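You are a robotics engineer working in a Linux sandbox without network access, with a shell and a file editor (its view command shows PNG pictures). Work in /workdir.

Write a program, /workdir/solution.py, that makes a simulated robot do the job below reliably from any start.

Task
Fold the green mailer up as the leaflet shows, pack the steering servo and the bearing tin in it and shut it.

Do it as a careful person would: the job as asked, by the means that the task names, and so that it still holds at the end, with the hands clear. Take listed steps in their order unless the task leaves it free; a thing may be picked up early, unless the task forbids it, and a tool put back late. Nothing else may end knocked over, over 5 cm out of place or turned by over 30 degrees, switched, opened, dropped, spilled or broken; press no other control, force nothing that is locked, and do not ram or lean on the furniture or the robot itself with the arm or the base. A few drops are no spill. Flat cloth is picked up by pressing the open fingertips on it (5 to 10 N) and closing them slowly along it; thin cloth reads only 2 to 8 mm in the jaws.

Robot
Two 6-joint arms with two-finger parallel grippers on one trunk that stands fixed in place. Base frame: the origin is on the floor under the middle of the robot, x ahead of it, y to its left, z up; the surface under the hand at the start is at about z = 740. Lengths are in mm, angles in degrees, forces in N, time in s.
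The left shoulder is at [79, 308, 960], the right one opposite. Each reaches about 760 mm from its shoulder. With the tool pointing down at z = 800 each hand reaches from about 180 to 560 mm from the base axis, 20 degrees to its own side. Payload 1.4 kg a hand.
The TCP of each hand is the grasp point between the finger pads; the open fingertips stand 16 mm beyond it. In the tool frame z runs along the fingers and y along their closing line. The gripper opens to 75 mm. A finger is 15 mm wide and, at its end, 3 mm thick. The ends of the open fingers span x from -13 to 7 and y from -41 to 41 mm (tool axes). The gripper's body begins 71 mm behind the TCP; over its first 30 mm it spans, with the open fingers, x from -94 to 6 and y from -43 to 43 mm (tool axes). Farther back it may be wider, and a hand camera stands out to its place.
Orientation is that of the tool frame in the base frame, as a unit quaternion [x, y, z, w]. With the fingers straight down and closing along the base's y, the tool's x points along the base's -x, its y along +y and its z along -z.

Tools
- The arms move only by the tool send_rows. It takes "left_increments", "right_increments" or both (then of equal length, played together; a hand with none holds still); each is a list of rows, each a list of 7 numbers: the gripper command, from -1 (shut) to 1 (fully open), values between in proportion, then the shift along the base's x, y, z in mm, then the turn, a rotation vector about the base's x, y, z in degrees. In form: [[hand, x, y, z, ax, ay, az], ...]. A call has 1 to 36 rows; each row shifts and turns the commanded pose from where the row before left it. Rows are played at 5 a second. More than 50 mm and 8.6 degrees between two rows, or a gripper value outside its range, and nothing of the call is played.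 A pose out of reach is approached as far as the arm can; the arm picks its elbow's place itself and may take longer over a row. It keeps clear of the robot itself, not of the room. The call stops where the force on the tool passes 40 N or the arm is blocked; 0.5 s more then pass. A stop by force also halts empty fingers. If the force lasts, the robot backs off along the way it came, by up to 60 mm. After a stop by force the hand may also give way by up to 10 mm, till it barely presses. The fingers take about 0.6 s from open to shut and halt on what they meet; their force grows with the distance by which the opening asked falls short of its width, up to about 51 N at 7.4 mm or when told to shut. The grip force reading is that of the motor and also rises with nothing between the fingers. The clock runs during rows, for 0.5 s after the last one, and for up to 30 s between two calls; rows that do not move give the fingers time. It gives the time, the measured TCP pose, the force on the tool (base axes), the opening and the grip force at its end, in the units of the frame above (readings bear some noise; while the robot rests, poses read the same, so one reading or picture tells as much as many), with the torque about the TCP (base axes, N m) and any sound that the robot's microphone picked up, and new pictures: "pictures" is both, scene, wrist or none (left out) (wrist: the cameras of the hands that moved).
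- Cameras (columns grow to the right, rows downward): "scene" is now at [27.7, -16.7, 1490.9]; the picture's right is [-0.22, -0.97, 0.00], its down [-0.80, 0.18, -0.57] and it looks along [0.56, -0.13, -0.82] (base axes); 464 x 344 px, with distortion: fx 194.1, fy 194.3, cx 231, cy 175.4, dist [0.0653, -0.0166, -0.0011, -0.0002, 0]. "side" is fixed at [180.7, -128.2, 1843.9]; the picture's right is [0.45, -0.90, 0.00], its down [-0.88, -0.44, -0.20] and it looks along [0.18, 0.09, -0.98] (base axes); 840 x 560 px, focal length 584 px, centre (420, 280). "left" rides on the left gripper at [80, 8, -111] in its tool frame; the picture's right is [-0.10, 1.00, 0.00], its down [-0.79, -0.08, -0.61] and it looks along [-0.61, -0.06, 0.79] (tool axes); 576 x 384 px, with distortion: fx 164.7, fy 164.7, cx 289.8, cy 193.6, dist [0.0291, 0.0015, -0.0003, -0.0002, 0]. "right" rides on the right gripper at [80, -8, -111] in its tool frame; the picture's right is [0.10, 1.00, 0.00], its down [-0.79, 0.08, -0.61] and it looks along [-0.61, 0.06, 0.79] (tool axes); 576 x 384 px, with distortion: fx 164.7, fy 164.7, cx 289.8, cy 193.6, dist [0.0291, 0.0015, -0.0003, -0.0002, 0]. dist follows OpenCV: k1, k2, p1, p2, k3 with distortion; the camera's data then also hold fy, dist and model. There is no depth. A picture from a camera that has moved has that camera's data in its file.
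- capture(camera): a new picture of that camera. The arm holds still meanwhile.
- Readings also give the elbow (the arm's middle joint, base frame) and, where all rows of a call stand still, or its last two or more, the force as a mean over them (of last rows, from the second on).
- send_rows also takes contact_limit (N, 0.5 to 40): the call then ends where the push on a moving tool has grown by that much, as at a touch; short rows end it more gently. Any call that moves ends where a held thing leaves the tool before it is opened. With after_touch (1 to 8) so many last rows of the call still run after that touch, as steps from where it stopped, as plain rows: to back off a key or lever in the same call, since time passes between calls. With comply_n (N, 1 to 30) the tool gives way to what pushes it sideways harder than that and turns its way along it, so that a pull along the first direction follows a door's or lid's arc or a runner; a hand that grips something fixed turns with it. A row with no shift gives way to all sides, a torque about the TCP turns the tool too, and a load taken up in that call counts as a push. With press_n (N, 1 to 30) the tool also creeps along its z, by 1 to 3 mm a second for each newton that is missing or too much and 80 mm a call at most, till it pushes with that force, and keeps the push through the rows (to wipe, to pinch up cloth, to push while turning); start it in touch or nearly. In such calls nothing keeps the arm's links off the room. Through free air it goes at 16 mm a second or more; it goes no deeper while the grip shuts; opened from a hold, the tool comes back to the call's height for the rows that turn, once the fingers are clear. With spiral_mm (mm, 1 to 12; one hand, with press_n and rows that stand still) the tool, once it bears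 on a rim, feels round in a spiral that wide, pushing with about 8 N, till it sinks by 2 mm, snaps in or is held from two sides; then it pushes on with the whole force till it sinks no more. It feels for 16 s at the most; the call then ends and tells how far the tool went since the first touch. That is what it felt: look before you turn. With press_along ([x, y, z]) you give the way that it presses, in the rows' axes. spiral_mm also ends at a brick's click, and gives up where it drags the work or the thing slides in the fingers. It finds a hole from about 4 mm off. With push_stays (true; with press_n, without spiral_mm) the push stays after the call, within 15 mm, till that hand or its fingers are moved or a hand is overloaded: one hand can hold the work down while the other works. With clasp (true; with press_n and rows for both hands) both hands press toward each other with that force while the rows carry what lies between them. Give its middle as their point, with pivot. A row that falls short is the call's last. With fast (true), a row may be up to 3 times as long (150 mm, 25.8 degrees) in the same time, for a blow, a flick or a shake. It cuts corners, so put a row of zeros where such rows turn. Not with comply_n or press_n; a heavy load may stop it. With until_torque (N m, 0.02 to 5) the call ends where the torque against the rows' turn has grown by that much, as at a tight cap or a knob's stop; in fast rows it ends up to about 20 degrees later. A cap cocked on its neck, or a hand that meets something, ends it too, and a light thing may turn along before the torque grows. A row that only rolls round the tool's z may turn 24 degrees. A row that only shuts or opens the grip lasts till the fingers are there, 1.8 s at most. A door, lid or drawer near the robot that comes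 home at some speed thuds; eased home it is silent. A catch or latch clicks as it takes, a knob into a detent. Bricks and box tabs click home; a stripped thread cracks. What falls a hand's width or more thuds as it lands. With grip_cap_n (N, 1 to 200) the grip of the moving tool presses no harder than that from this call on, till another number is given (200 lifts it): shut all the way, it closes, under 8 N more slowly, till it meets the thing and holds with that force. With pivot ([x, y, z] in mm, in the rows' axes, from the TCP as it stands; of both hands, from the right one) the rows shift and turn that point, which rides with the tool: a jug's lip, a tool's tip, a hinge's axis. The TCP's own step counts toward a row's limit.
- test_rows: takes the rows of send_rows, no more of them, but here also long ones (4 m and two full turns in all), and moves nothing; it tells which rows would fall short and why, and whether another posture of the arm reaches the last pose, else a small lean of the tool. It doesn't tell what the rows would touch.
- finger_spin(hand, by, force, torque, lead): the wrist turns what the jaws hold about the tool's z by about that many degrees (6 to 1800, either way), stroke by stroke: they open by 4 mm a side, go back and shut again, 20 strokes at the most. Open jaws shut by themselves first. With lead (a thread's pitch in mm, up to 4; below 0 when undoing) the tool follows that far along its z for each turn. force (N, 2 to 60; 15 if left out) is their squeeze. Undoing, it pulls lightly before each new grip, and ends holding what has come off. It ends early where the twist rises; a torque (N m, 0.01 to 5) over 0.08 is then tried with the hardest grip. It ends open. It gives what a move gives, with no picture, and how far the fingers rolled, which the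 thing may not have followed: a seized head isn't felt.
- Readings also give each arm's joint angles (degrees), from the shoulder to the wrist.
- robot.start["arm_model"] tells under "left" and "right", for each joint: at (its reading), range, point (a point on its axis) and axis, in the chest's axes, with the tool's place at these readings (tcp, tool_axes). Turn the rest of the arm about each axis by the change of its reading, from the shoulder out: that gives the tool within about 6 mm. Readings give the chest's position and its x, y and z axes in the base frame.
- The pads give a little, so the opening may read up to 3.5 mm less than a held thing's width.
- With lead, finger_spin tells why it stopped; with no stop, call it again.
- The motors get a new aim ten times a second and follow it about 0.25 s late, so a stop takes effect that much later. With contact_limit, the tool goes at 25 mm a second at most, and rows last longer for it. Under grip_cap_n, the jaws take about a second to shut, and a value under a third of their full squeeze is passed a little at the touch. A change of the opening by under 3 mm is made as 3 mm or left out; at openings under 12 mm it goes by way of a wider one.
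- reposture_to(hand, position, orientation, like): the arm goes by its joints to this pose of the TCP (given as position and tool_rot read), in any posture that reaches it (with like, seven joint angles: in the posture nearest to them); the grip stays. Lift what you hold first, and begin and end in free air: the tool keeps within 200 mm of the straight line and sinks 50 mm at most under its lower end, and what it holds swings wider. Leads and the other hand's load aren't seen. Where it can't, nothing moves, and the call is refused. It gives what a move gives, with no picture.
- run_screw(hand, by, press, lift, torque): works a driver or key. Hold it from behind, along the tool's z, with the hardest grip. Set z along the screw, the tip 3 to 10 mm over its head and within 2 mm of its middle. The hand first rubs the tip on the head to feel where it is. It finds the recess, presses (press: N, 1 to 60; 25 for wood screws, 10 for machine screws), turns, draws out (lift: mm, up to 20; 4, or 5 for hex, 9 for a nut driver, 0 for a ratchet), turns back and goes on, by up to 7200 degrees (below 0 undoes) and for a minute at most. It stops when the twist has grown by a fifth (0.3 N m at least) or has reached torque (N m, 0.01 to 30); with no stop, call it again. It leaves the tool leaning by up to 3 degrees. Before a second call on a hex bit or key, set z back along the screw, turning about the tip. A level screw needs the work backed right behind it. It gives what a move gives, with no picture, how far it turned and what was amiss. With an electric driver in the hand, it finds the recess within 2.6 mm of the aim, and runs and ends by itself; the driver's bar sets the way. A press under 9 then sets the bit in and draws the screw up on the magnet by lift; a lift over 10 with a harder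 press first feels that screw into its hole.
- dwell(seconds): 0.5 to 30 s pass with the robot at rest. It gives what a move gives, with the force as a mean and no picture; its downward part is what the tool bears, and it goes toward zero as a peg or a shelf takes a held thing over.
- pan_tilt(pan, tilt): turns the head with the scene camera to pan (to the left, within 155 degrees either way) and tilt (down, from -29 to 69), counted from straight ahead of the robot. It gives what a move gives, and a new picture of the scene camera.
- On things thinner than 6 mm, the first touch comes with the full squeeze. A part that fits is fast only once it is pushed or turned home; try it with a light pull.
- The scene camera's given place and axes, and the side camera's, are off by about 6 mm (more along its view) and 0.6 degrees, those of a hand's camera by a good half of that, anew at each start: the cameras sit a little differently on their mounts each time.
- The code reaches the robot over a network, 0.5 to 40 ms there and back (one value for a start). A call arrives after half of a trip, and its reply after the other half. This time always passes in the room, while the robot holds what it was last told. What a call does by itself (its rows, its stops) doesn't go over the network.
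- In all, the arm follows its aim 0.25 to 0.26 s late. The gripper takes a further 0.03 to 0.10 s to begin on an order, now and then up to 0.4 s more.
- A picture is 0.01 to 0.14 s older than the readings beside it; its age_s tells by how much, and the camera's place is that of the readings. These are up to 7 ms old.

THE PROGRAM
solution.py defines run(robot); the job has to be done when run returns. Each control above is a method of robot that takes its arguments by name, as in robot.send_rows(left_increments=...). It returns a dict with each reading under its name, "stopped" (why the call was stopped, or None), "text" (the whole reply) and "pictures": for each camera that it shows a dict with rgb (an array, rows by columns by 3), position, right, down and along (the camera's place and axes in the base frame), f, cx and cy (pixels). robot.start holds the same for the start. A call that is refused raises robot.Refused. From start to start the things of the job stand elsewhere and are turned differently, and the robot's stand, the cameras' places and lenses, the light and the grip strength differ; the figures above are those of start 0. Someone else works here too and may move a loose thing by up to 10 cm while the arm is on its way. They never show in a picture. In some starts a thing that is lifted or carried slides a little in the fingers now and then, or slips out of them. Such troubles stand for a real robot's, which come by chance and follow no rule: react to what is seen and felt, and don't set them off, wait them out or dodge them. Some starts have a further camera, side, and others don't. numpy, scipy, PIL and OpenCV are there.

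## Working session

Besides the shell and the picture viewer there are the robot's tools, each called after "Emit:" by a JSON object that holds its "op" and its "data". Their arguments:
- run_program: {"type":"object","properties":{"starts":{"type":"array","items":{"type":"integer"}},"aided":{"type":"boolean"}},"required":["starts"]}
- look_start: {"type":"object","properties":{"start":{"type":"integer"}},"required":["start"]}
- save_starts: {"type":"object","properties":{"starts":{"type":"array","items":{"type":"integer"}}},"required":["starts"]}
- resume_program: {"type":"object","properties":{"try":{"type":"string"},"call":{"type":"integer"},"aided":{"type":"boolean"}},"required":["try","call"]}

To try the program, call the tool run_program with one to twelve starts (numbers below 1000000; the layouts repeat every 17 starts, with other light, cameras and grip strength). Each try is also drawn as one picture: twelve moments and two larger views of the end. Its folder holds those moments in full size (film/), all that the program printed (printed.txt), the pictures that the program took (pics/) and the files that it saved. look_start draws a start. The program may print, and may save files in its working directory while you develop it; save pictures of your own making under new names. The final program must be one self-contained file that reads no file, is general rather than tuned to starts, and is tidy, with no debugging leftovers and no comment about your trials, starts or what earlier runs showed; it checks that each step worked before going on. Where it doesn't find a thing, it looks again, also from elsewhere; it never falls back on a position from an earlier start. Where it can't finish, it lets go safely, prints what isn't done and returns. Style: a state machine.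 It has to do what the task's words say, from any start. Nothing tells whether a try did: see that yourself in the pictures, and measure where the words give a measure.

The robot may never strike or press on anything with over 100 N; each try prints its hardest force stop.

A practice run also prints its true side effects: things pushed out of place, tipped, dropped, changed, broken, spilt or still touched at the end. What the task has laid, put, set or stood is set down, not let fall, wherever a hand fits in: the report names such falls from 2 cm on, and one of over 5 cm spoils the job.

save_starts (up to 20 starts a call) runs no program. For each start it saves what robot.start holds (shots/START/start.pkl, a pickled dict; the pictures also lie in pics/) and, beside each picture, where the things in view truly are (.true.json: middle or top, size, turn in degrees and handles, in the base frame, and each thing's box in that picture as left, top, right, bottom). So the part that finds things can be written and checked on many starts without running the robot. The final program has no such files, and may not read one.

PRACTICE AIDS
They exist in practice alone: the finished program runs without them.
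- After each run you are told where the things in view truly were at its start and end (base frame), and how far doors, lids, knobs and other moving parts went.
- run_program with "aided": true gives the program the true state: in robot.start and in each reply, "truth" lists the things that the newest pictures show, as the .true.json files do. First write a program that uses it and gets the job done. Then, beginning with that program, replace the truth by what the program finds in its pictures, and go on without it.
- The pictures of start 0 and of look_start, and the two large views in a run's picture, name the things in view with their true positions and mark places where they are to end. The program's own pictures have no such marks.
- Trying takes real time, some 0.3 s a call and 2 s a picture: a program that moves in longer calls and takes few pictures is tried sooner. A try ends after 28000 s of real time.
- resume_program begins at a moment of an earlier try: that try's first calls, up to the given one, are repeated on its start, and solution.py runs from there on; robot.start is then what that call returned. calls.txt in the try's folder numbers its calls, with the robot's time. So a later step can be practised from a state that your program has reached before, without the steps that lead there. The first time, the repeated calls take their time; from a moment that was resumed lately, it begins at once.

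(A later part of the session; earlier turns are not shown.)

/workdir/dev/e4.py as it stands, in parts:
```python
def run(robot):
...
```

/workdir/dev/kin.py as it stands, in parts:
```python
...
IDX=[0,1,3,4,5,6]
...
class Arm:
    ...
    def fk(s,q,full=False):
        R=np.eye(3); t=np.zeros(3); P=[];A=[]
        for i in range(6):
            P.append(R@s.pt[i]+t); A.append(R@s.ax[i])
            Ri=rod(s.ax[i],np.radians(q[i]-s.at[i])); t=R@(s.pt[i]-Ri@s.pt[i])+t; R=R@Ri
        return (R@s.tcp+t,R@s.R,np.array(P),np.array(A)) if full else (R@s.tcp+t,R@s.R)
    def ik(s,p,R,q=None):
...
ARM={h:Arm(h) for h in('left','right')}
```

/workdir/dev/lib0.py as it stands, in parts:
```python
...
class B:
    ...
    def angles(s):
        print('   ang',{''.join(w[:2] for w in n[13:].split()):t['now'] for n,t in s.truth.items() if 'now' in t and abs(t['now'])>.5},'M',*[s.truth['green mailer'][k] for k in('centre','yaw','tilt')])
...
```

View /workdir/tmp/a.png

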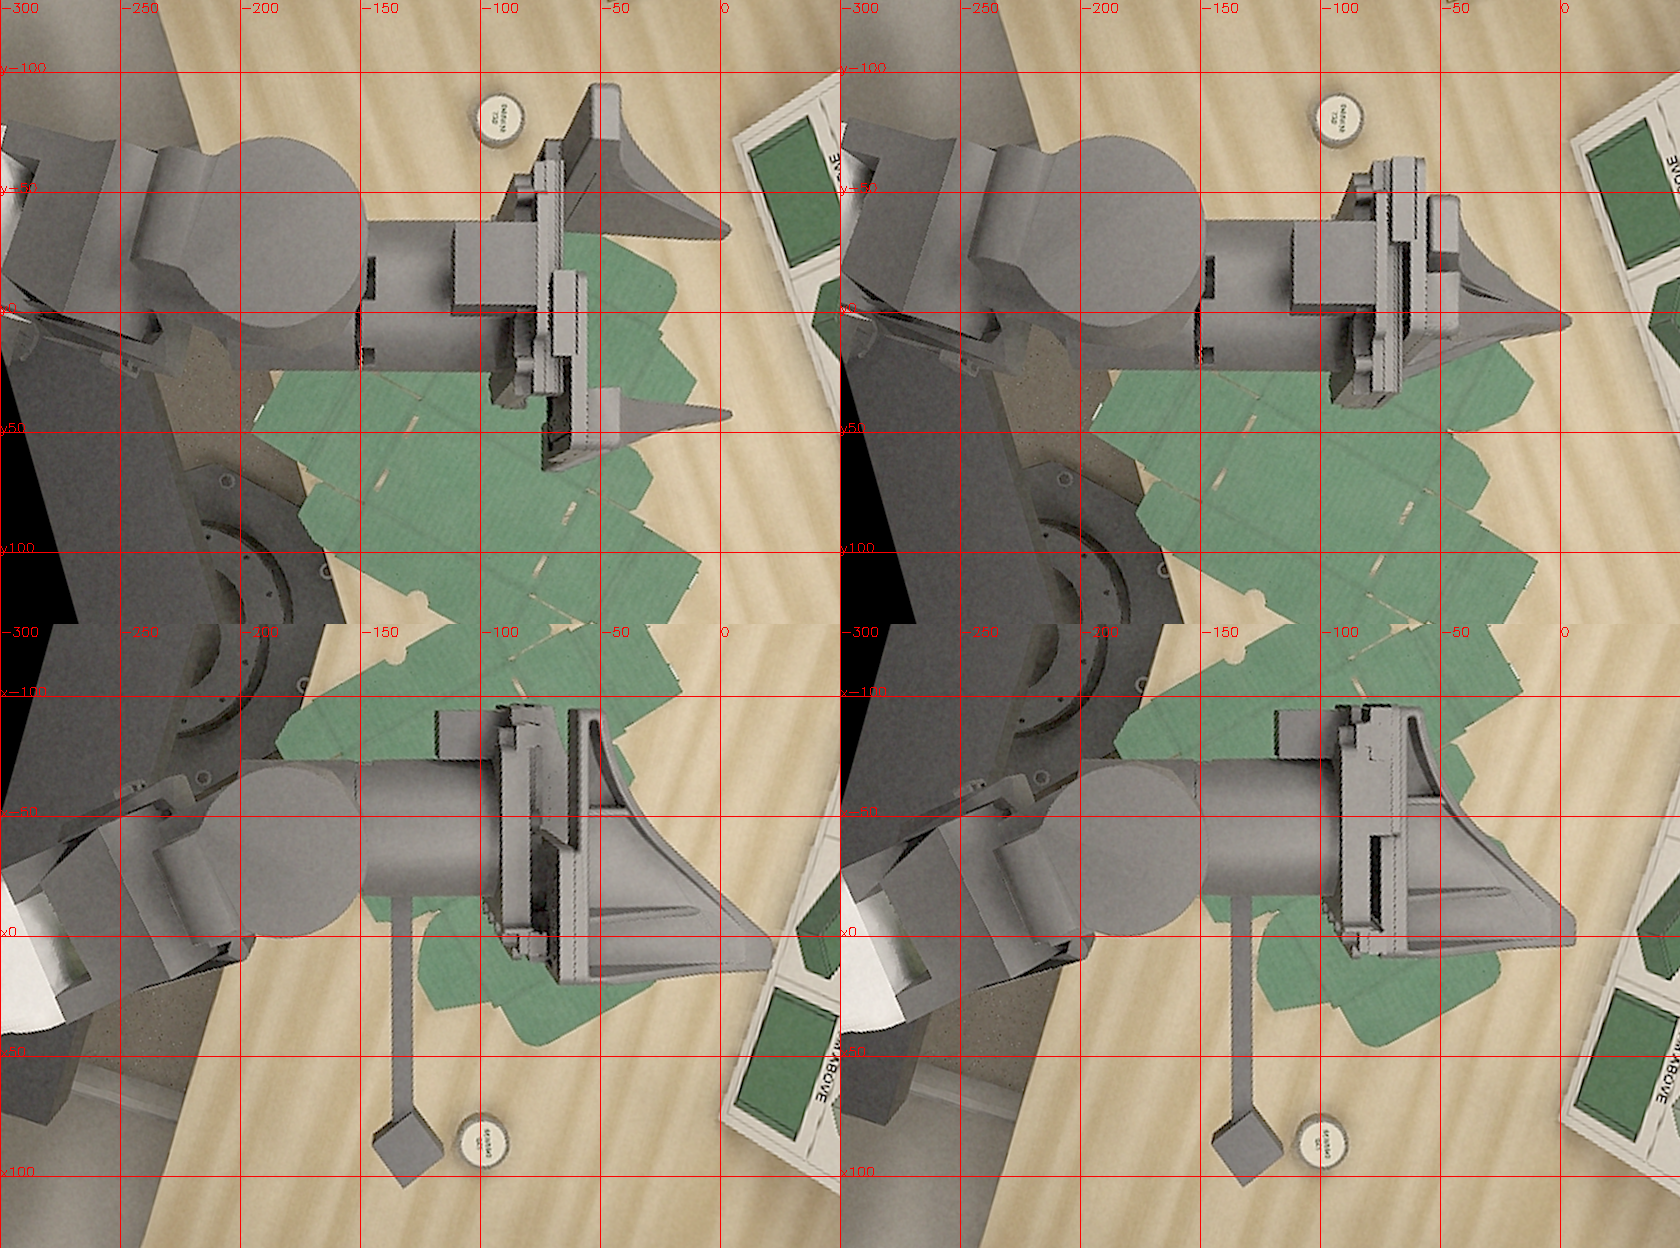

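```bash
cd /workdir
python3 - <<'E'
import pickle,cv2,numpy as np
out=[]
for i in range(17):
    P=pickle.load(open(f'shots/{i}/start.pkl','rb'))['pictures']
    for c in ('left','right','scene'):
        im=P[c]['rgb'].astype('f'); 
        b=cv2.GaussianBlur(im,(0,0),1.5)
        g=(b[...,1]-b[...,0])/(b.sum(-1)+20); w=(b[...,0]-b[...,2])/(b.sum(-1)+20)
        gm=g>.05; wm=(w>.09)&(b[...,0]>120)
        print(i,c[0],np.median(im[gm],0).astype(int) if gm.sum() else 0,np.median(im[wm],0).astype(int),'n%.1f'%np.median(abs(im-b)[gm]),end=' | ')
    print()
L=pickle.load(open('runs/010_start4/log.pkl','rb'))
im=L[3]['r']['pictures']['left']['rgb'][...,::-1]
cv2.imwrite('tmp/a.png',cv2.resize(im[40:300,100:500],None,fx=3.5,fy=3.5,interpolation=cv2.INTER_NEAREST))
E
```

```text
0 l [ 86 118  87] [212 175 131] n1.4 | 0 r [ 77 112  82] [188 161 124] n0.9 | 0 s [ 74 108  80] [187 162 123] n1.4 | 
1 l [54 78 55] [142 121  88] n1.5 | 1 r [66 97 69] [153 131  97] n0.9 | 1 s [ 72 101  69] [164 140 106] n1.3 | 
2 l [ 93 137 100] [206 181 137] n1.2 | 2 r [103 151 110] [207 181 136] n1.8 | 2 s [ 97 144 104] [207 183 139] n1.6 | 
3 l [ 73 112  83] [194 176 136] n1.2 | 3 r [ 82 124  91] [187 166 126] n1.5 | 3 s [ 86 127  95] [206 182 142] n2.4 | 
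4 l [ 73 107  74] [203 176 127] n1.0 | 4 r [ 77 114  80] [192 167 122] n1.8 | 4 s [ 83 118  80] [164 146 115] n2.3 | 
5 l [ 81 125  97] [202 182 145] n1.9 | 5 r [ 81 110  77] [192 159 124] n0.8 | 5 s [ 81 113  80] [180 150 118] n1.8 | 
6 l [ 79 120  90] [192 172 134] n1.4 | 6 r [ 79 119  87] [187 165 125] n1.1 | 6 s [ 76 120  92] [175 161 125] n2.0 | 
7 l [ 83 122  97] [199 172 142] n1.3 | 7 r [ 89 134 101] [198 176 138] n1.8 | 7 s [ 91 135 100] [205 179 138] n1.8 | 
8 l [ 79 117  85] [188 166 127] n1.2 | 8 r [ 92 129  90] [204 169 124] n1.3 | 8 s [ 97 137  96] [218 184 138] n2.1 | 
9 l [ 89 130  92] [200 174 130] n1.2 | 9 r [ 83 122  85] [176 152 109] n2.1 | 9 s [ 90 129  89] [196 165 121] n1.6 | 
10 l [ 92 134  94] [212 181 133] n1.9 | 10 r [ 87 133  97] [194 173 129] n2.2 | 10 s [ 86 136 102] [195 179 140] n1.9 | 
11 l [104 143 101] [189 163 134] n1.6 | 11 r [ 76 115  85] [176 155 120] n1.6 | 11 s [ 90 131  96] [204 175 132] n2.3 | 
12 l [100 157 130] [180 117  91] n2.2 | 12 r [ 97 146 117] [210 187 150] n1.4 | 12 s [108 160 128] [225 199 160] n2.7 | 
13 l [ 75 108  75] [200 170 123] n1.7 | 13 r [ 72 103  71] [166 141 102] n1.6 | 13 s [ 82 110  74] [173 146 116] n1.5 | 
14 l [ 93 124  87] [211 176 146] n1.6 | 14 r [ 78 113  83] [187 161 122] n1.1 | 14 s [ 75 108  78] [191 164 125] n1.6 | 
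15 l [ 79 117  88] [215 189 147] n1.2 | 15 r [ 68 102  75] [166 146 112] n1.0 | 15 s [ 73 110  82] [184 164 127] n2.2 | 
16 l [ 80 112  75] [215 177 133] n0.9 | 16 r [ 82 122  89] [187 164 122] n1.1 | 16 s [ 82 120  89] [204 179 139] n1.8 | 
```

View /workdir/tmp/a.png

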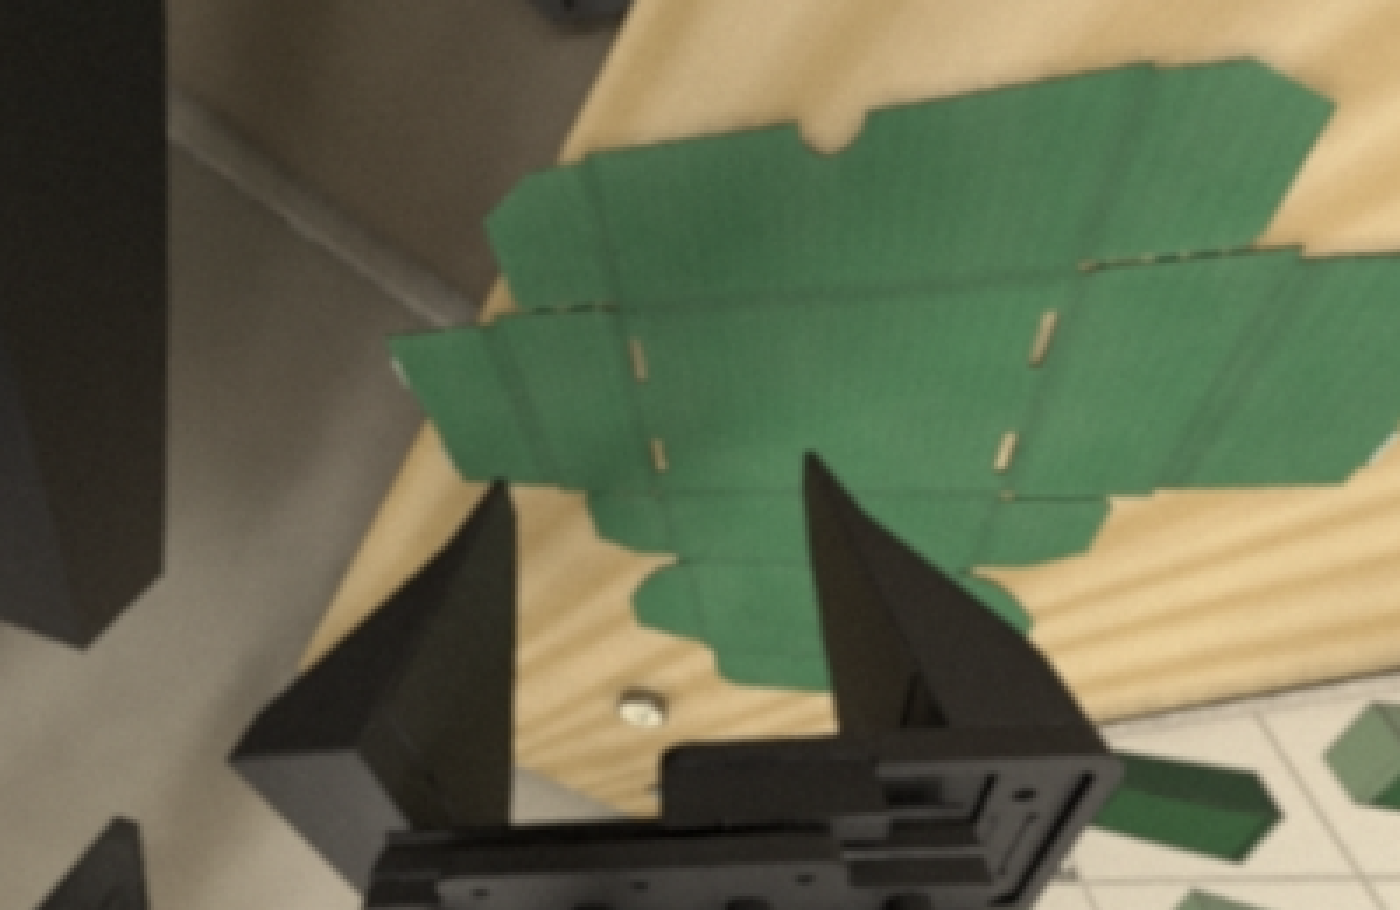

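```bash
cd /workdir; mkdir -p src; cat > src/a_base.py <<'E'
import cv2
import numpy as np
from scipy.optimize import least_squares
from scipy.spatial.transform import Rotation

HANDS = ("left", "right")
EX, EY, EZ = np.eye(3)


def vec(*values):
    return np.array(values, float)


def unit(v):
    return np.asarray(v, float) / np.linalg.norm(v)


def skew(v):
    return np.array([[0, -v[2], v[1]], [v[2], 0, -v[0]], [-v[1], v[0], 0]])


def turn(axis, degrees):
    k, a = skew(unit(axis)), np.radians(degrees)
    return np.eye(3) + np.sin(a) * k + (1 - np.cos(a)) * k @ k


def from_rotvec(degrees):
    return Rotation.from_rotvec(np.radians(degrees)).as_matrix()


def to_rotvec(matrix):
    return np.degrees(Rotation.from_matrix(matrix).as_rotvec())


def wrap(degrees):
    return (degrees + 180) % 360 - 180


def frame(z, x):
    """Tool axes with the fingers along z and the camera's side toward x."""
    z = unit(z)
    x = unit(np.asarray(x, float) - z * np.dot(x, z))
    return np.column_stack([x, np.cross(z, x), z])


E
cat > src/b_card.py <<'E'
# ------------------------------------------------------------------ the mailer
# Its own frame: x along the base to the right, y toward the lid, z up from the table.

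CARD = 3.0


def mirrored(half):
    return half + [(-x, y) for x, y in reversed(half)]


def build_panels():
    """name: (parent, point on the crease, crease axis, outline in the flat blank)"""
    corner = [(52.5 + 22 * np.cos(a), 248.5 + 22 * np.sin(a)) for a in np.radians([0, 22, 45, 68, 90])]
    notch = [(10.5, -113), (9.1, -107.8), (5.2, -103.9)]
    panels = {
        "base": (None, (0, 0), EX, mirrored([(90.7, -54), (90.7, 54)])),
        "front": ("base", (0, -54), -EX, mirrored([(0.1, -102.5)] + notch[::-1] + [(87.4, -113), (87.4, -54)])),
        "back": ("base", (0, 54), EX, mirrored([(87.4, 54), (87.4, 113)])),
        "lid": ("back", (0, 113), EX, mirrored([(79.2, 113), (79.2, 217.5)])),
        "tuck": ("lid", (0, 217.5), EX, mirrored([(74.5, 217.5)] + corner)),
    }
    ear = [(87.4, 57), (133, 57), (137, 61), (137, 96), (112, 110), (87.4, 111)]
    wing = [(79.2, 116), (90, 118), (102, 125.5), (115, 139), (129, 160), (129, 193), (79.2, 210.5)]
    for s, side in ((1, "R"), (-1, "L")):
        parts = {
            "outer": ("base", 90.7, [(90.7, -54.5), (149.9, -54.5), (149.9, 54.5), (90.7, 54.5)]),
            "top": ("outer" + side, 149.9, [(149.9, -51), (156.6, -51), (156.6, 51), (149.9, 51)]),
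            "inner": ("top" + side, 156.6, [(156.6, -51), (214, -48), (214, 48), (156.6, 51)]),
            "front_ear": ("front", 87.4, [(x, -y) for x, y in reversed(ear)]),
            "back_ear": ("back", 87.4, ear),
            "wing": ("lid", 79.2, wing),
        }
        for name, (parent, x, outline) in parts.items():
            panels[name + side] = (parent, (s * x, 0), -s * EY, [(s * a, b) for a, b in outline[::s]])
    return panels


PANELS = build_panels()
NAMES = list(PANELS)
CREASES = NAMES[1:]


def lineage(name):
    return [] if name == "base" else lineage(PANELS[name][0]) + [name]


def sample_outline(outline, pitch):
    """Points along an outline and the direction of the edge at each."""
    points, tangents = [], []
    for a, b in zip(outline, outline[1:] + outline[:1]):
        a, b = vec(*a, 0), vec(*b, 0)
        n = max(1, round(np.linalg.norm(b - a) / pitch))
        points += [a + (b - a) * (i + 0.5) / n for i in range(n)]
        tangents += [unit(b - a)] * n
    return np.array(points), np.array(tangents)


def fine_outline(outline):
    points = []
    for a, b in zip(outline, outline[1:] + outline[:1]):
        n = int(np.hypot(b[0] - a[0], b[1] - a[1]) // 25) + 1
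        points += list(np.linspace(vec(*a, 0), vec(*b, 0), n, endpoint=False))
    return np.array(points)


EDGES = {name: sample_outline(panel[3], 4.0) for name, panel in PANELS.items()}
OUTLINES = {name: fine_outline(panel[3]) for name, panel in PANELS.items()}


class Mailer:
    """Where the mailer lies and how far each crease is folded."""

    def __init__(self, origin, yaw, angles=None):
        self.origin, self.yaw = np.array(origin, float), float(yaw)
        self.angles = dict(angles or dict.fromkeys(CREASES, 0.0))

    def copy(self, **angles):
        return Mailer(self.origin, self.yaw, {**self.angles, **angles})

    @property
    def axes(self):
        return turn(EZ, self.yaw)

    def to_world(self, point):
        return np.asarray(point, float) @ self.axes.T + self.origin

    def to_own(self, point):
        return (np.asarray(point, float) - self.origin) @ self.axes

    def placements(self):
        """For each panel the rotation and shift that take the flat blank to the world."""
        placed = {"base": (self.axes, self.origin)}
        for name in CREASES:
            parent, point, axis, _ = PANELS[name]
            rot, shift = placed[parent]
            fold, pivot = turn(axis, self.angles[name]), vec(*point, CARD / 2)
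            placed[name] = (rot @ fold, shift + rot @ (pivot - fold @ pivot))
        return placed


E
cat > dev/fit0.py <<'E'
import sys,glob,pickle
exec(open('/workdir/src/a_base.py').read()); exec(open('/workdir/src/b_card.py').read())
np.set_printoptions(precision=2,suppress=True,linewidth=150)
class View:
    def __init__(s,p):
        s.position=np.array(p['position'],float)
        s.axes=Rotation.from_matrix(np.array([p['right'],p['down'],p['along']]).T).as_matrix()
        s.f=vec(p['f'],p.get('fy',p['f'])); s.c=vec(p['cx'],p['cy']); s.dist=np.array(p.get('dist',np.zeros(5)),float)
        s.rgb=p['rgb']; im=cv2.GaussianBlur(p['rgb'].astype('f'),(0,0),.8); t=im.sum(-1)+25
        s.green=(im[...,1]-im[...,0])/t; s.warm=(im[...,0]-im[...,2])/t; s.red=p['rgb'][...,0].astype('f')
        s.size=vec(*p['rgb'].shape[1::-1])
    def project(s,P):
        X=(P-s.position)@s.axes; z=np.maximum(X[...,2],5); n=X[...,:2]/z[...,None]
        r2=np.minimum((n*n).sum(-1),6)[...,None]; k1,k2,p1,p2,_=s.dist
        n=n*(1+k1*r2+k2*r2*r2+2*(n@vec(p2,p1))[...,None])+r2*vec(p2,p1)
        return np.clip(n*s.f+s.c+OFF,-4000,4000)
    def at(s,img,uv): return cv2.remap(img,uv[...,0].astype('f'),uv[...,1].astype('f'),cv2.INTER_LINEAR,borderValue=0)
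OFF=0.
def silhouette(m,v):
    pl=m.placements(); mask=np.zeros((int(v.size[1]*2),int(v.size[0]*2)),'u1'); out=[]
    for n,(R,t) in pl.items():
        a=v.project(OUTLINES[n]@R.T+t); b=v.project((OUTLINES[n]+CARD*EZ)@R.T+t)
        a,b=[np.round((x*2+.5)*8).astype('i') for x in(a,b)]
        for poly in [a,b]+list(np.stack([a,np.roll(a,1,0),np.roll(b,1,0),b],1)): cv2.fillPoly(mask,[poly],255,shift=3)
    for k,(n,(R,t)) in enumerate(pl.items()):
        P,T=EDGES[n]; P0=P@R.T+t; P1=P0+CARD*R[:,2]; T=T@R.T
        u0,u1=v.project(P0),v.project(P1); d=v.project(P0+T*.5)-u0; d/=np.linalg.norm(d,axis=1)[:,None]+1e-9
        nr=d[:,::-1]*[1,-1]; nr*=np.sign(((v.project(P0+.5*np.cross(T,R[:,2]))-u0)*nr).sum(1))[:,None]
        top=((u1-u0)*nr).sum(1)>0; X=np.where(top[:,None],P1,P0); u=np.where(top[:,None],u1,u0)
        ok=(u>3).all(1)&(u<v.size-4).all(1)&((X-v.position)@v.axes[:,2]>20)
        ok&=(v.at(mask,(u[:,None]+nr[:,None]*vec(1.2,2.5,4)[:,None])*2+.5)<60).all(1)
        out.append((np.full(ok.sum(),k),X[ok],u[ok],nr[ok]))
    return [np.concatenate(a) for a in zip(*out)]
def find_edges(v,u,nr,reach):
    s=np.arange(-reach-3,reach+3.01,.5); uv=u[:,None]+nr[:,None]*s[:,None]
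    g,w,r=[v.at(i,uv) for i in(v.green,v.warm,v.red)]
    ins=(g>.025); out=(g<.0)&(w>.05)
    c=np.arange(6,len(s)-6)
    ok=(ins[:,c-6]|ins[:,c-4])&out[:,c+4]&out[:,c+6]
    grad=r[:,c+1]-r[:,c-1]
    peak=ok&(grad>=np.roll(grad,1,1))&(grad>=np.roll(grad,-1,1))&(grad>.2*(r[:,c+5]-r[:,c-5]))&(r[:,c+5]>1.25*r[:,c-5])
    cost=np.where(peak,abs(s[c]),1e3); j=cost.argmin(1); i=np.arange(len(u)); found=cost[i,j]<1e3; j=c[j]
    win=r[i[:,None],j[:,None]+np.arange(-5,6)]
    lo,hi=win[:,:2].mean(1),win[:,-2:].mean(1)
    frac=np.clip((win[:,2:-2]-lo[:,None])/np.maximum(hi-lo,1)[:,None],0,1)
    return s[j]+1.75-.5*frac.sum(1),found
def fit_cam(m,v,reaches=(28,20,14,10,6,4,3,3,3)):
    p0,R0=v.position.copy(),v.axes.copy(); x=np.zeros(7)
    for reach in reaches:
        k,X,u,nr=silhouette(m,v); d,ok=find_edges(v,u,nr,reach); X,u,nr,d=X[ok],u[ok],nr[ok],d[ok]
        g=np.stack([((v.project(X+e*.1)-u)*nr).sum(1)*10 for e in np.eye(3)],1)
        J=np.hstack([-g,-np.cross(X-v.position,g)*np.pi/180,np.ones((len(X),1))])
        P=np.diag(1/vec(10,10,10,4,4,4,.3)**2); dx=np.zeros(7); sg=max(.5,reach/6); d=d-x[6]
        for i in range(5):
            w=1/(1+((d-J@dx)/(sg*(3 if i==0 else 1)))**2)/sg**2/4
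            H=J.T@(J*w[:,None])+P; dx=np.linalg.solve(H,J.T@(w*d)-P@x)
        x+=dx; v.position=p0+x[:3]; v.axes=from_rotvec(x[3:6])@R0
    return x,len(d),np.median(abs(d-J@dx)),np.sqrt(np.diag(np.linalg.inv(H))),H
if __name__=='__main__':
    acc=[];res={}
    S=4; xs,ys=np.meshgrid(np.arange(0,230*S)/S,np.arange(280*S,-120*S,-1)/S)
    num=0;den=0
    for run in('010_start4','010_start15'):
        L=pickle.load(open(f'/workdir/runs/{run}/log.pkl','rb')); t=[t for t in L[0]['r']['truth'] if t['name']=='green mailer'][0]
        m=Mailer([*t['centre'][:2],740],t['yaw'])
        for l in L:
            if l['tag']!='cal': continue
            (h,p),=l['r']['pictures'].items(); v=View(p); x,n,e,sd,H=fit_cam(m,v)
            print(run[4:],h[0],x,n,'%.2f'%e,sd[:3].max().round(1)) if l['n']%3==0 else 0
            res.setdefault((run,h),[]).append(dict(r={k:a for k,a in l['r'].items() if k not in('pictures','truth')},cmd=l['cmd'],p={k:a for k,a in p.items() if k!='rgb'},pos=v.position,axes=v.axes,H=H,n=n,e=e,m=(m.origin,m.yaw)))
            if e<.4 and n>120:
              for s in(1,-1):
                P=m.to_world(np.stack([xs*s,ys,0*xs+3],-1)); uv=v.project(P); im=v.at(v.rgb,uv).astype('f')
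                d=P-v.position; dist=np.linalg.norm(d,axis=-1); w=(150/dist)**4*(abs(d[...,2])/dist)**10
                good=((v.green>.04)|(v.warm>.06)).astype('u1'); good=cv2.erode(cv2.morphologyEx(good,cv2.MORPH_CLOSE,np.ones((5,5))),np.ones((7,7)))
                w=w*v.at(good,uv); num=num+im*w[...,None]; den=den+w
    pickle.dump(res,open('/workdir/tmp/cal.pkl','wb'))
    im=(num/(den[...,None]+1e-12)).clip(0,255).astype('u1')[...,::-1].copy(); cv2.imwrite('/workdir/tmp/half.png',im)
    for n in PANELS: cv2.polylines(im,[np.round((OUTLINES[n][:,:2]*[S,-S]+[0,280*S])*8).astype('i')],True,(0,0,255),1,cv2.LINE_AA,shift=3)
    cv2.imwrite('/workdir/tmp/a.png',im)
E
time python3 dev/fit0.py
```

```text
start4 l [-1.23  1.36 -4.8  -1.64 -1.22 -1.64  0.06] 299 0.14 0.8
start4 l [-4.46  7.21 -1.84 -0.89 -1.47 -1.64  0.06] 251 0.12 1.1
start4 l [-5.72  7.6  -3.95 -1.22 -2.18 -1.57 -0.06] 256 0.10 0.8
start4 l [-6.85  6.51 -1.88 -0.64 -1.94 -2.02 -0.06] 258 0.10 1.1
start4 l [-0.31  3.48 -1.75 -0.95 -0.41 -1.76 -0.03] 261 0.13 0.9
start4 l [-0.16  2.7  -3.89 -1.4  -2.1  -1.77  0.02] 222 0.12 0.5
start4 l [-0.03  1.33 -3.84 -1.42 -0.93 -1.86  0.2 ] 222 0.18 0.6
start4 r [-5.76  4.25  3.58  0.41 -0.25 -1.9   0.18] 297 0.14 0.5
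start4 r [-1.22  3.92  0.74  1.01 -0.43 -1.79  0.12] 253 0.12 0.9
start4 r [-7.03  3.65 -1.14  1.05 -1.   -2.17  0.18] 281 0.12 0.8
start4 r [-2.82  4.03  3.44  0.35 -0.07 -1.99  0.12] 285 0.15 0.4
start4 r [ 0.43  3.98  1.32  0.49 -0.85 -1.78  0.19] 276 0.14 1.0
start4 r [-4.73  4.39 -0.63  1.12 -0.55 -1.97  0.05] 271 0.16 0.5
start4 r [-8.85  3.23  0.12  1.08 -0.01 -1.58  0.18] 221 0.15 0.7
start15 l [ 0.64  0.06 -1.35 -0.12 -1.83 -1.66  0.07] 248 0.17 1.0
start15 l [ 0.26  2.1  -0.81 -0.06 -2.42 -1.64  0.23] 245 0.17 0.8
start15 l [-0.56 -6.82  1.96 -0.77 -1.74 -1.6   0.02] 224 0.11 2.3
start15 l [-0.78  0.82  0.2   0.46 -2.24 -1.46  0.15] 186 0.15 0.9
start15 l [-1.09  1.87  0.04  0.06 -1.87 -1.93  0.1 ] 232 0.20 0.5
start15 l [ 2.45 -1.8  -0.08 -0.76 -2.52 -1.49  0.13] 329 0.14 0.7
start15 l [-0.51  1.36  0.03 -0.02 -1.68 -1.97  0.25] 284 0.20 0.4
start15 r [13.35 -5.52 12.28 -0.03  6.56 -1.4   0.19] 265 0.13 0.7
start15 r [ 13.39 -13.38   9.03  -3.01   5.75  -1.54   0.14] 242 0.14 0.8
start15 r [ 12.91 -17.52   9.91  -3.57   5.94  -1.35   0.25] 235 0.19 0.5
start15 r [ 6.01 -6.81  9.3  -0.66  6.96 -0.77 -0.03] 286 0.15 0.8
start15 r [  9.25 -15.16  10.54  -2.61   6.36  -1.07   0.19] 252 0.18 0.8
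start15 r [  8.19 -18.23  -2.44  -3.57   6.57  -0.69   0.03] 249 0.12 0.8
start15 r [  4.8  -12.35   3.96  -1.88   6.74  -0.93  -0.01] 299 0.12 0.7
real	0m51.660s
user	0m48.441s
sys	0m4.882s
```

View /workdir/tmp/a.png

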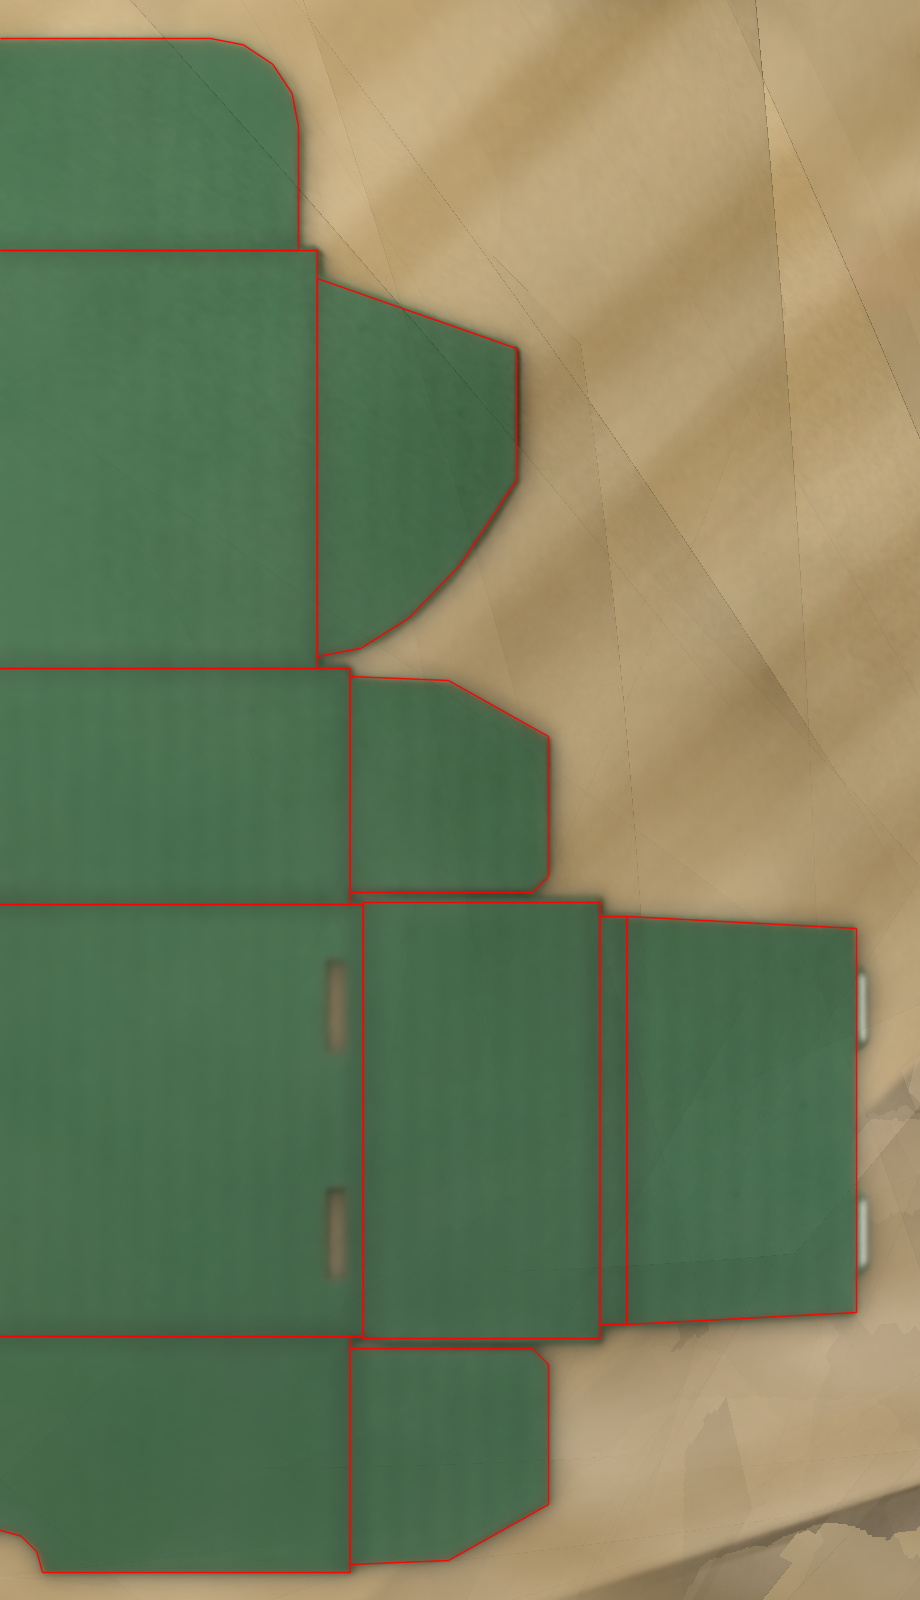

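```bash
cd /workdir; cat > tmp/err.py <<'E'
import sys,pickle; sys.path.insert(0,'dev')
exec(open('/workdir/src/a_base.py').read())
from kin import ARM,IDX
np.set_printoptions(precision=2,suppress=True,linewidth=170)
res=pickle.load(open('tmp/cal.pkl','rb'))
def feats(h,d):
    r=d['r']; A=ARM[h]; q=np.array(r[h+'_joint angles'])[IDX]
    p0,R0,P,Ax=A.fk(q,True)
    p=np.array(r[h+'_position']); R=Rotation.from_quat(r[h+'_tool_rot']).as_matrix()
    qm=A.ik(p,R,q)[0]; qc=A.ik(*d['cmd'][h],q)[0]
    com=[(.5*(P[1]+P[2]),1.5,1),(.5*(P[2]+P[3]),1.,2),(.5*(P[3]+P[4]),.45,3),(.5*(P[4]+P[5]),.4,4),(p0+R0@vec(-40,0,-90),.7,5)]
    tau=np.array([sum(Ax[j]@np.cross(c-P[j],[0,0,-9.81*m])/1000 for c,m,k in com if k>=j) for j in range(6)])
    cp=np.array(d['p']['position']); cR=Rotation.from_matrix(np.array([d['p'][k] for k in('right','down','along')]).T).as_matrix()
    return dict(P=P,Ax=Ax,tau=tau,dq=qc-qm,cp=cp,cR=cR,q=q,R=R,p=p)
def model(x,f,mode):
    e=x[:6]+x[12:18]*f['tau']*('g' in mode)+x[18:24]*np.tanh(f['tau']*20)*('b' in mode)+x[24:30]*np.tanh(f['dq']*3)*('d' in mode)
    pos,R=f['cp']+f['R']@x[6:9],from_rotvec(f['R']@x[9:12])@f['cR']
    for j in range(5,-1,-1):
        T=turn(f['Ax'][j],e[j]); pos=f['P'][j]+T@(pos-f['P'][j]); R=T@R
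    pos=pos+x[30:33]; T=from_rotvec(x[33:36]); c=vec(400,0,740)
    return T@(pos-c)+c,T@R
for (run,h),D in res.items():
    D=[d for d in D if d['e']<.3 and d['n']>100]; F=[feats(h,d) for d in D]
    for mode in('','g','gb','gbd'):
        def rs(x,raw=False):
            o=[]
            for d,f in zip(D,F):
                pos,R=model(x,f,mode); e=np.r_[d['pos']-pos,to_rotvec(d['axes']@R.T)]
                if raw:
                    tip=f['cR'].T@(f['p']+f['R']@vec(0,0,16)-f['cp']); o.append(np.r_[d['pos']+d['axes']@tip-pos-R@tip,e[3:]]); continue
                C=np.linalg.inv(d['H'])[:6,:6]+np.diag(vec(.5,.5,.5,.1,.1,.1)**2)
                o.append(np.linalg.cholesky(np.linalg.inv(C)).T@e)
            return np.array(o) if raw else np.r_[np.concatenate(o),x/np.r_[[4]*6,[3]*3,[.5]*3,[1]*6,[1]*6,[1]*6,[1]*3,.05,.05,.3]]
        r=least_squares(rs,np.zeros(36),loss='soft_l1'); x=r.x
        print(run,h,len(D),mode.ljust(3),'tip/rot sd',rs(x,True).std(0))
    print('   off',x[:6],'cam',x[6:12],'\n   g',x[12:18],'b',x[18:24],'d',x[24:30],'base',x[30:])
E
python3 tmp/err.py
```

```text
010_start4 left 22     tip/rot sd [0.7  0.95 0.87 0.12 0.15 0.17]
010_start4 left 22 g   tip/rot sd [0.61 0.88 0.73 0.1  0.14 0.17]
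010_start4 left 22 gb  tip/rot sd [0.52 0.9  0.72 0.1  0.12 0.15]
010_start4 left 22 gbd tip/rot sd [0.34 0.64 0.55 0.06 0.09 0.08]
   off [-0.35 -1.04  0.62 -2.59 -1.17 -2.03] cam [-1.18  2.24 -0.29  0.08  0.02 -0.07] 
   g [-0.    0.08 -0.    0.16  0.11  0.02] b [-0.   -0.06  0.04  1.01  0.03  0.42] d [-0.21 -0.07 -0.05 -0.06 -0.09 -0.09] base [-5.04  0.71  0.09  0.07 -0.51  0.18]
010_start4 right 22     tip/rot sd [0.64 0.81 0.82 0.16 0.16 0.17]
010_start4 right 22 g   tip/rot sd [0.57 0.75 0.6  0.13 0.12 0.16]
010_start4 right 22 gb  tip/rot sd [0.57 0.72 0.62 0.14 0.12 0.15]
010_start4 right 22 gbd tip/rot sd [0.45 0.58 0.49 0.11 0.09 0.1 ]
   off [-0.06 -1.05  0.67 -0.91 -0.12  1.96] cam [-4.17  0.52 -1.23 -0.04 -0.11  0.02] 
   g [ 0.    0.08 -0.03  0.38 -0.38  0.  ] b [ 0.   -0.06  0.04  0.07  0.03  0.03] d [-0.18 -0.06 -0.04 -0.08 -0.07 -0.09] base [-0.88 -0.69 -0.03 -0.09 -0.35 -0.01]
010_start15 left 22     tip/rot sd [0.71 0.65 0.55 0.14 0.12 0.18]
010_start15 left 22 g   tip/rot sd [0.65 0.56 0.45 0.13 0.08 0.19]
010_start15 left 22 gb  tip/rot sd [0.7  0.58 0.54 0.12 0.07 0.16]
010_start15 left 22 gbd tip/rot sd [0.53 0.55 0.52 0.09 0.07 0.12]
   off [ 0.34 -0.59  0.23 -1.35 -0.16 -1.51] cam [-2.71 -1.43 -2.06 -0.05 -0.2   0.09] 
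   g [-0.    0.07  0.03  0.14 -0.36  0.03] b [-0.   -0.04  0.01 -0.15  0.07  0.84] d [-0.16 -0.07 -0.04 -0.06 -0.02 -0.09] base [-0.69  0.27  0.07  0.06 -0.26  0.14]
010_start15 right 22     tip/rot sd [0.91 1.08 0.82 0.18 0.14 0.17]
010_start15 right 22 g   tip/rot sd [0.67 1.06 0.73 0.18 0.12 0.17]
010_start15 right 22 gb  tip/rot sd [0.66 1.09 0.75 0.16 0.12 0.16]
010_start15 right 22 gbd tip/rot sd [0.4  0.8  0.52 0.15 0.1  0.09]
   off [-1.06 -0.69  0.61  5.96 -1.31  0.74] cam [ 1.04  0.73 -0.47 -0.21 -0.1  -0.04] 
   g [ 0.    0.05  0.09  0.35 -0.65  0.  ] b [ 0.   -0.04  0.04  0.    0.11  0.09] d [-0.23 -0.1  -0.03 -0.07 -0.08 -0.06] base [26.08  0.47 -0.9  -0.02 -0.2   0.49]
```

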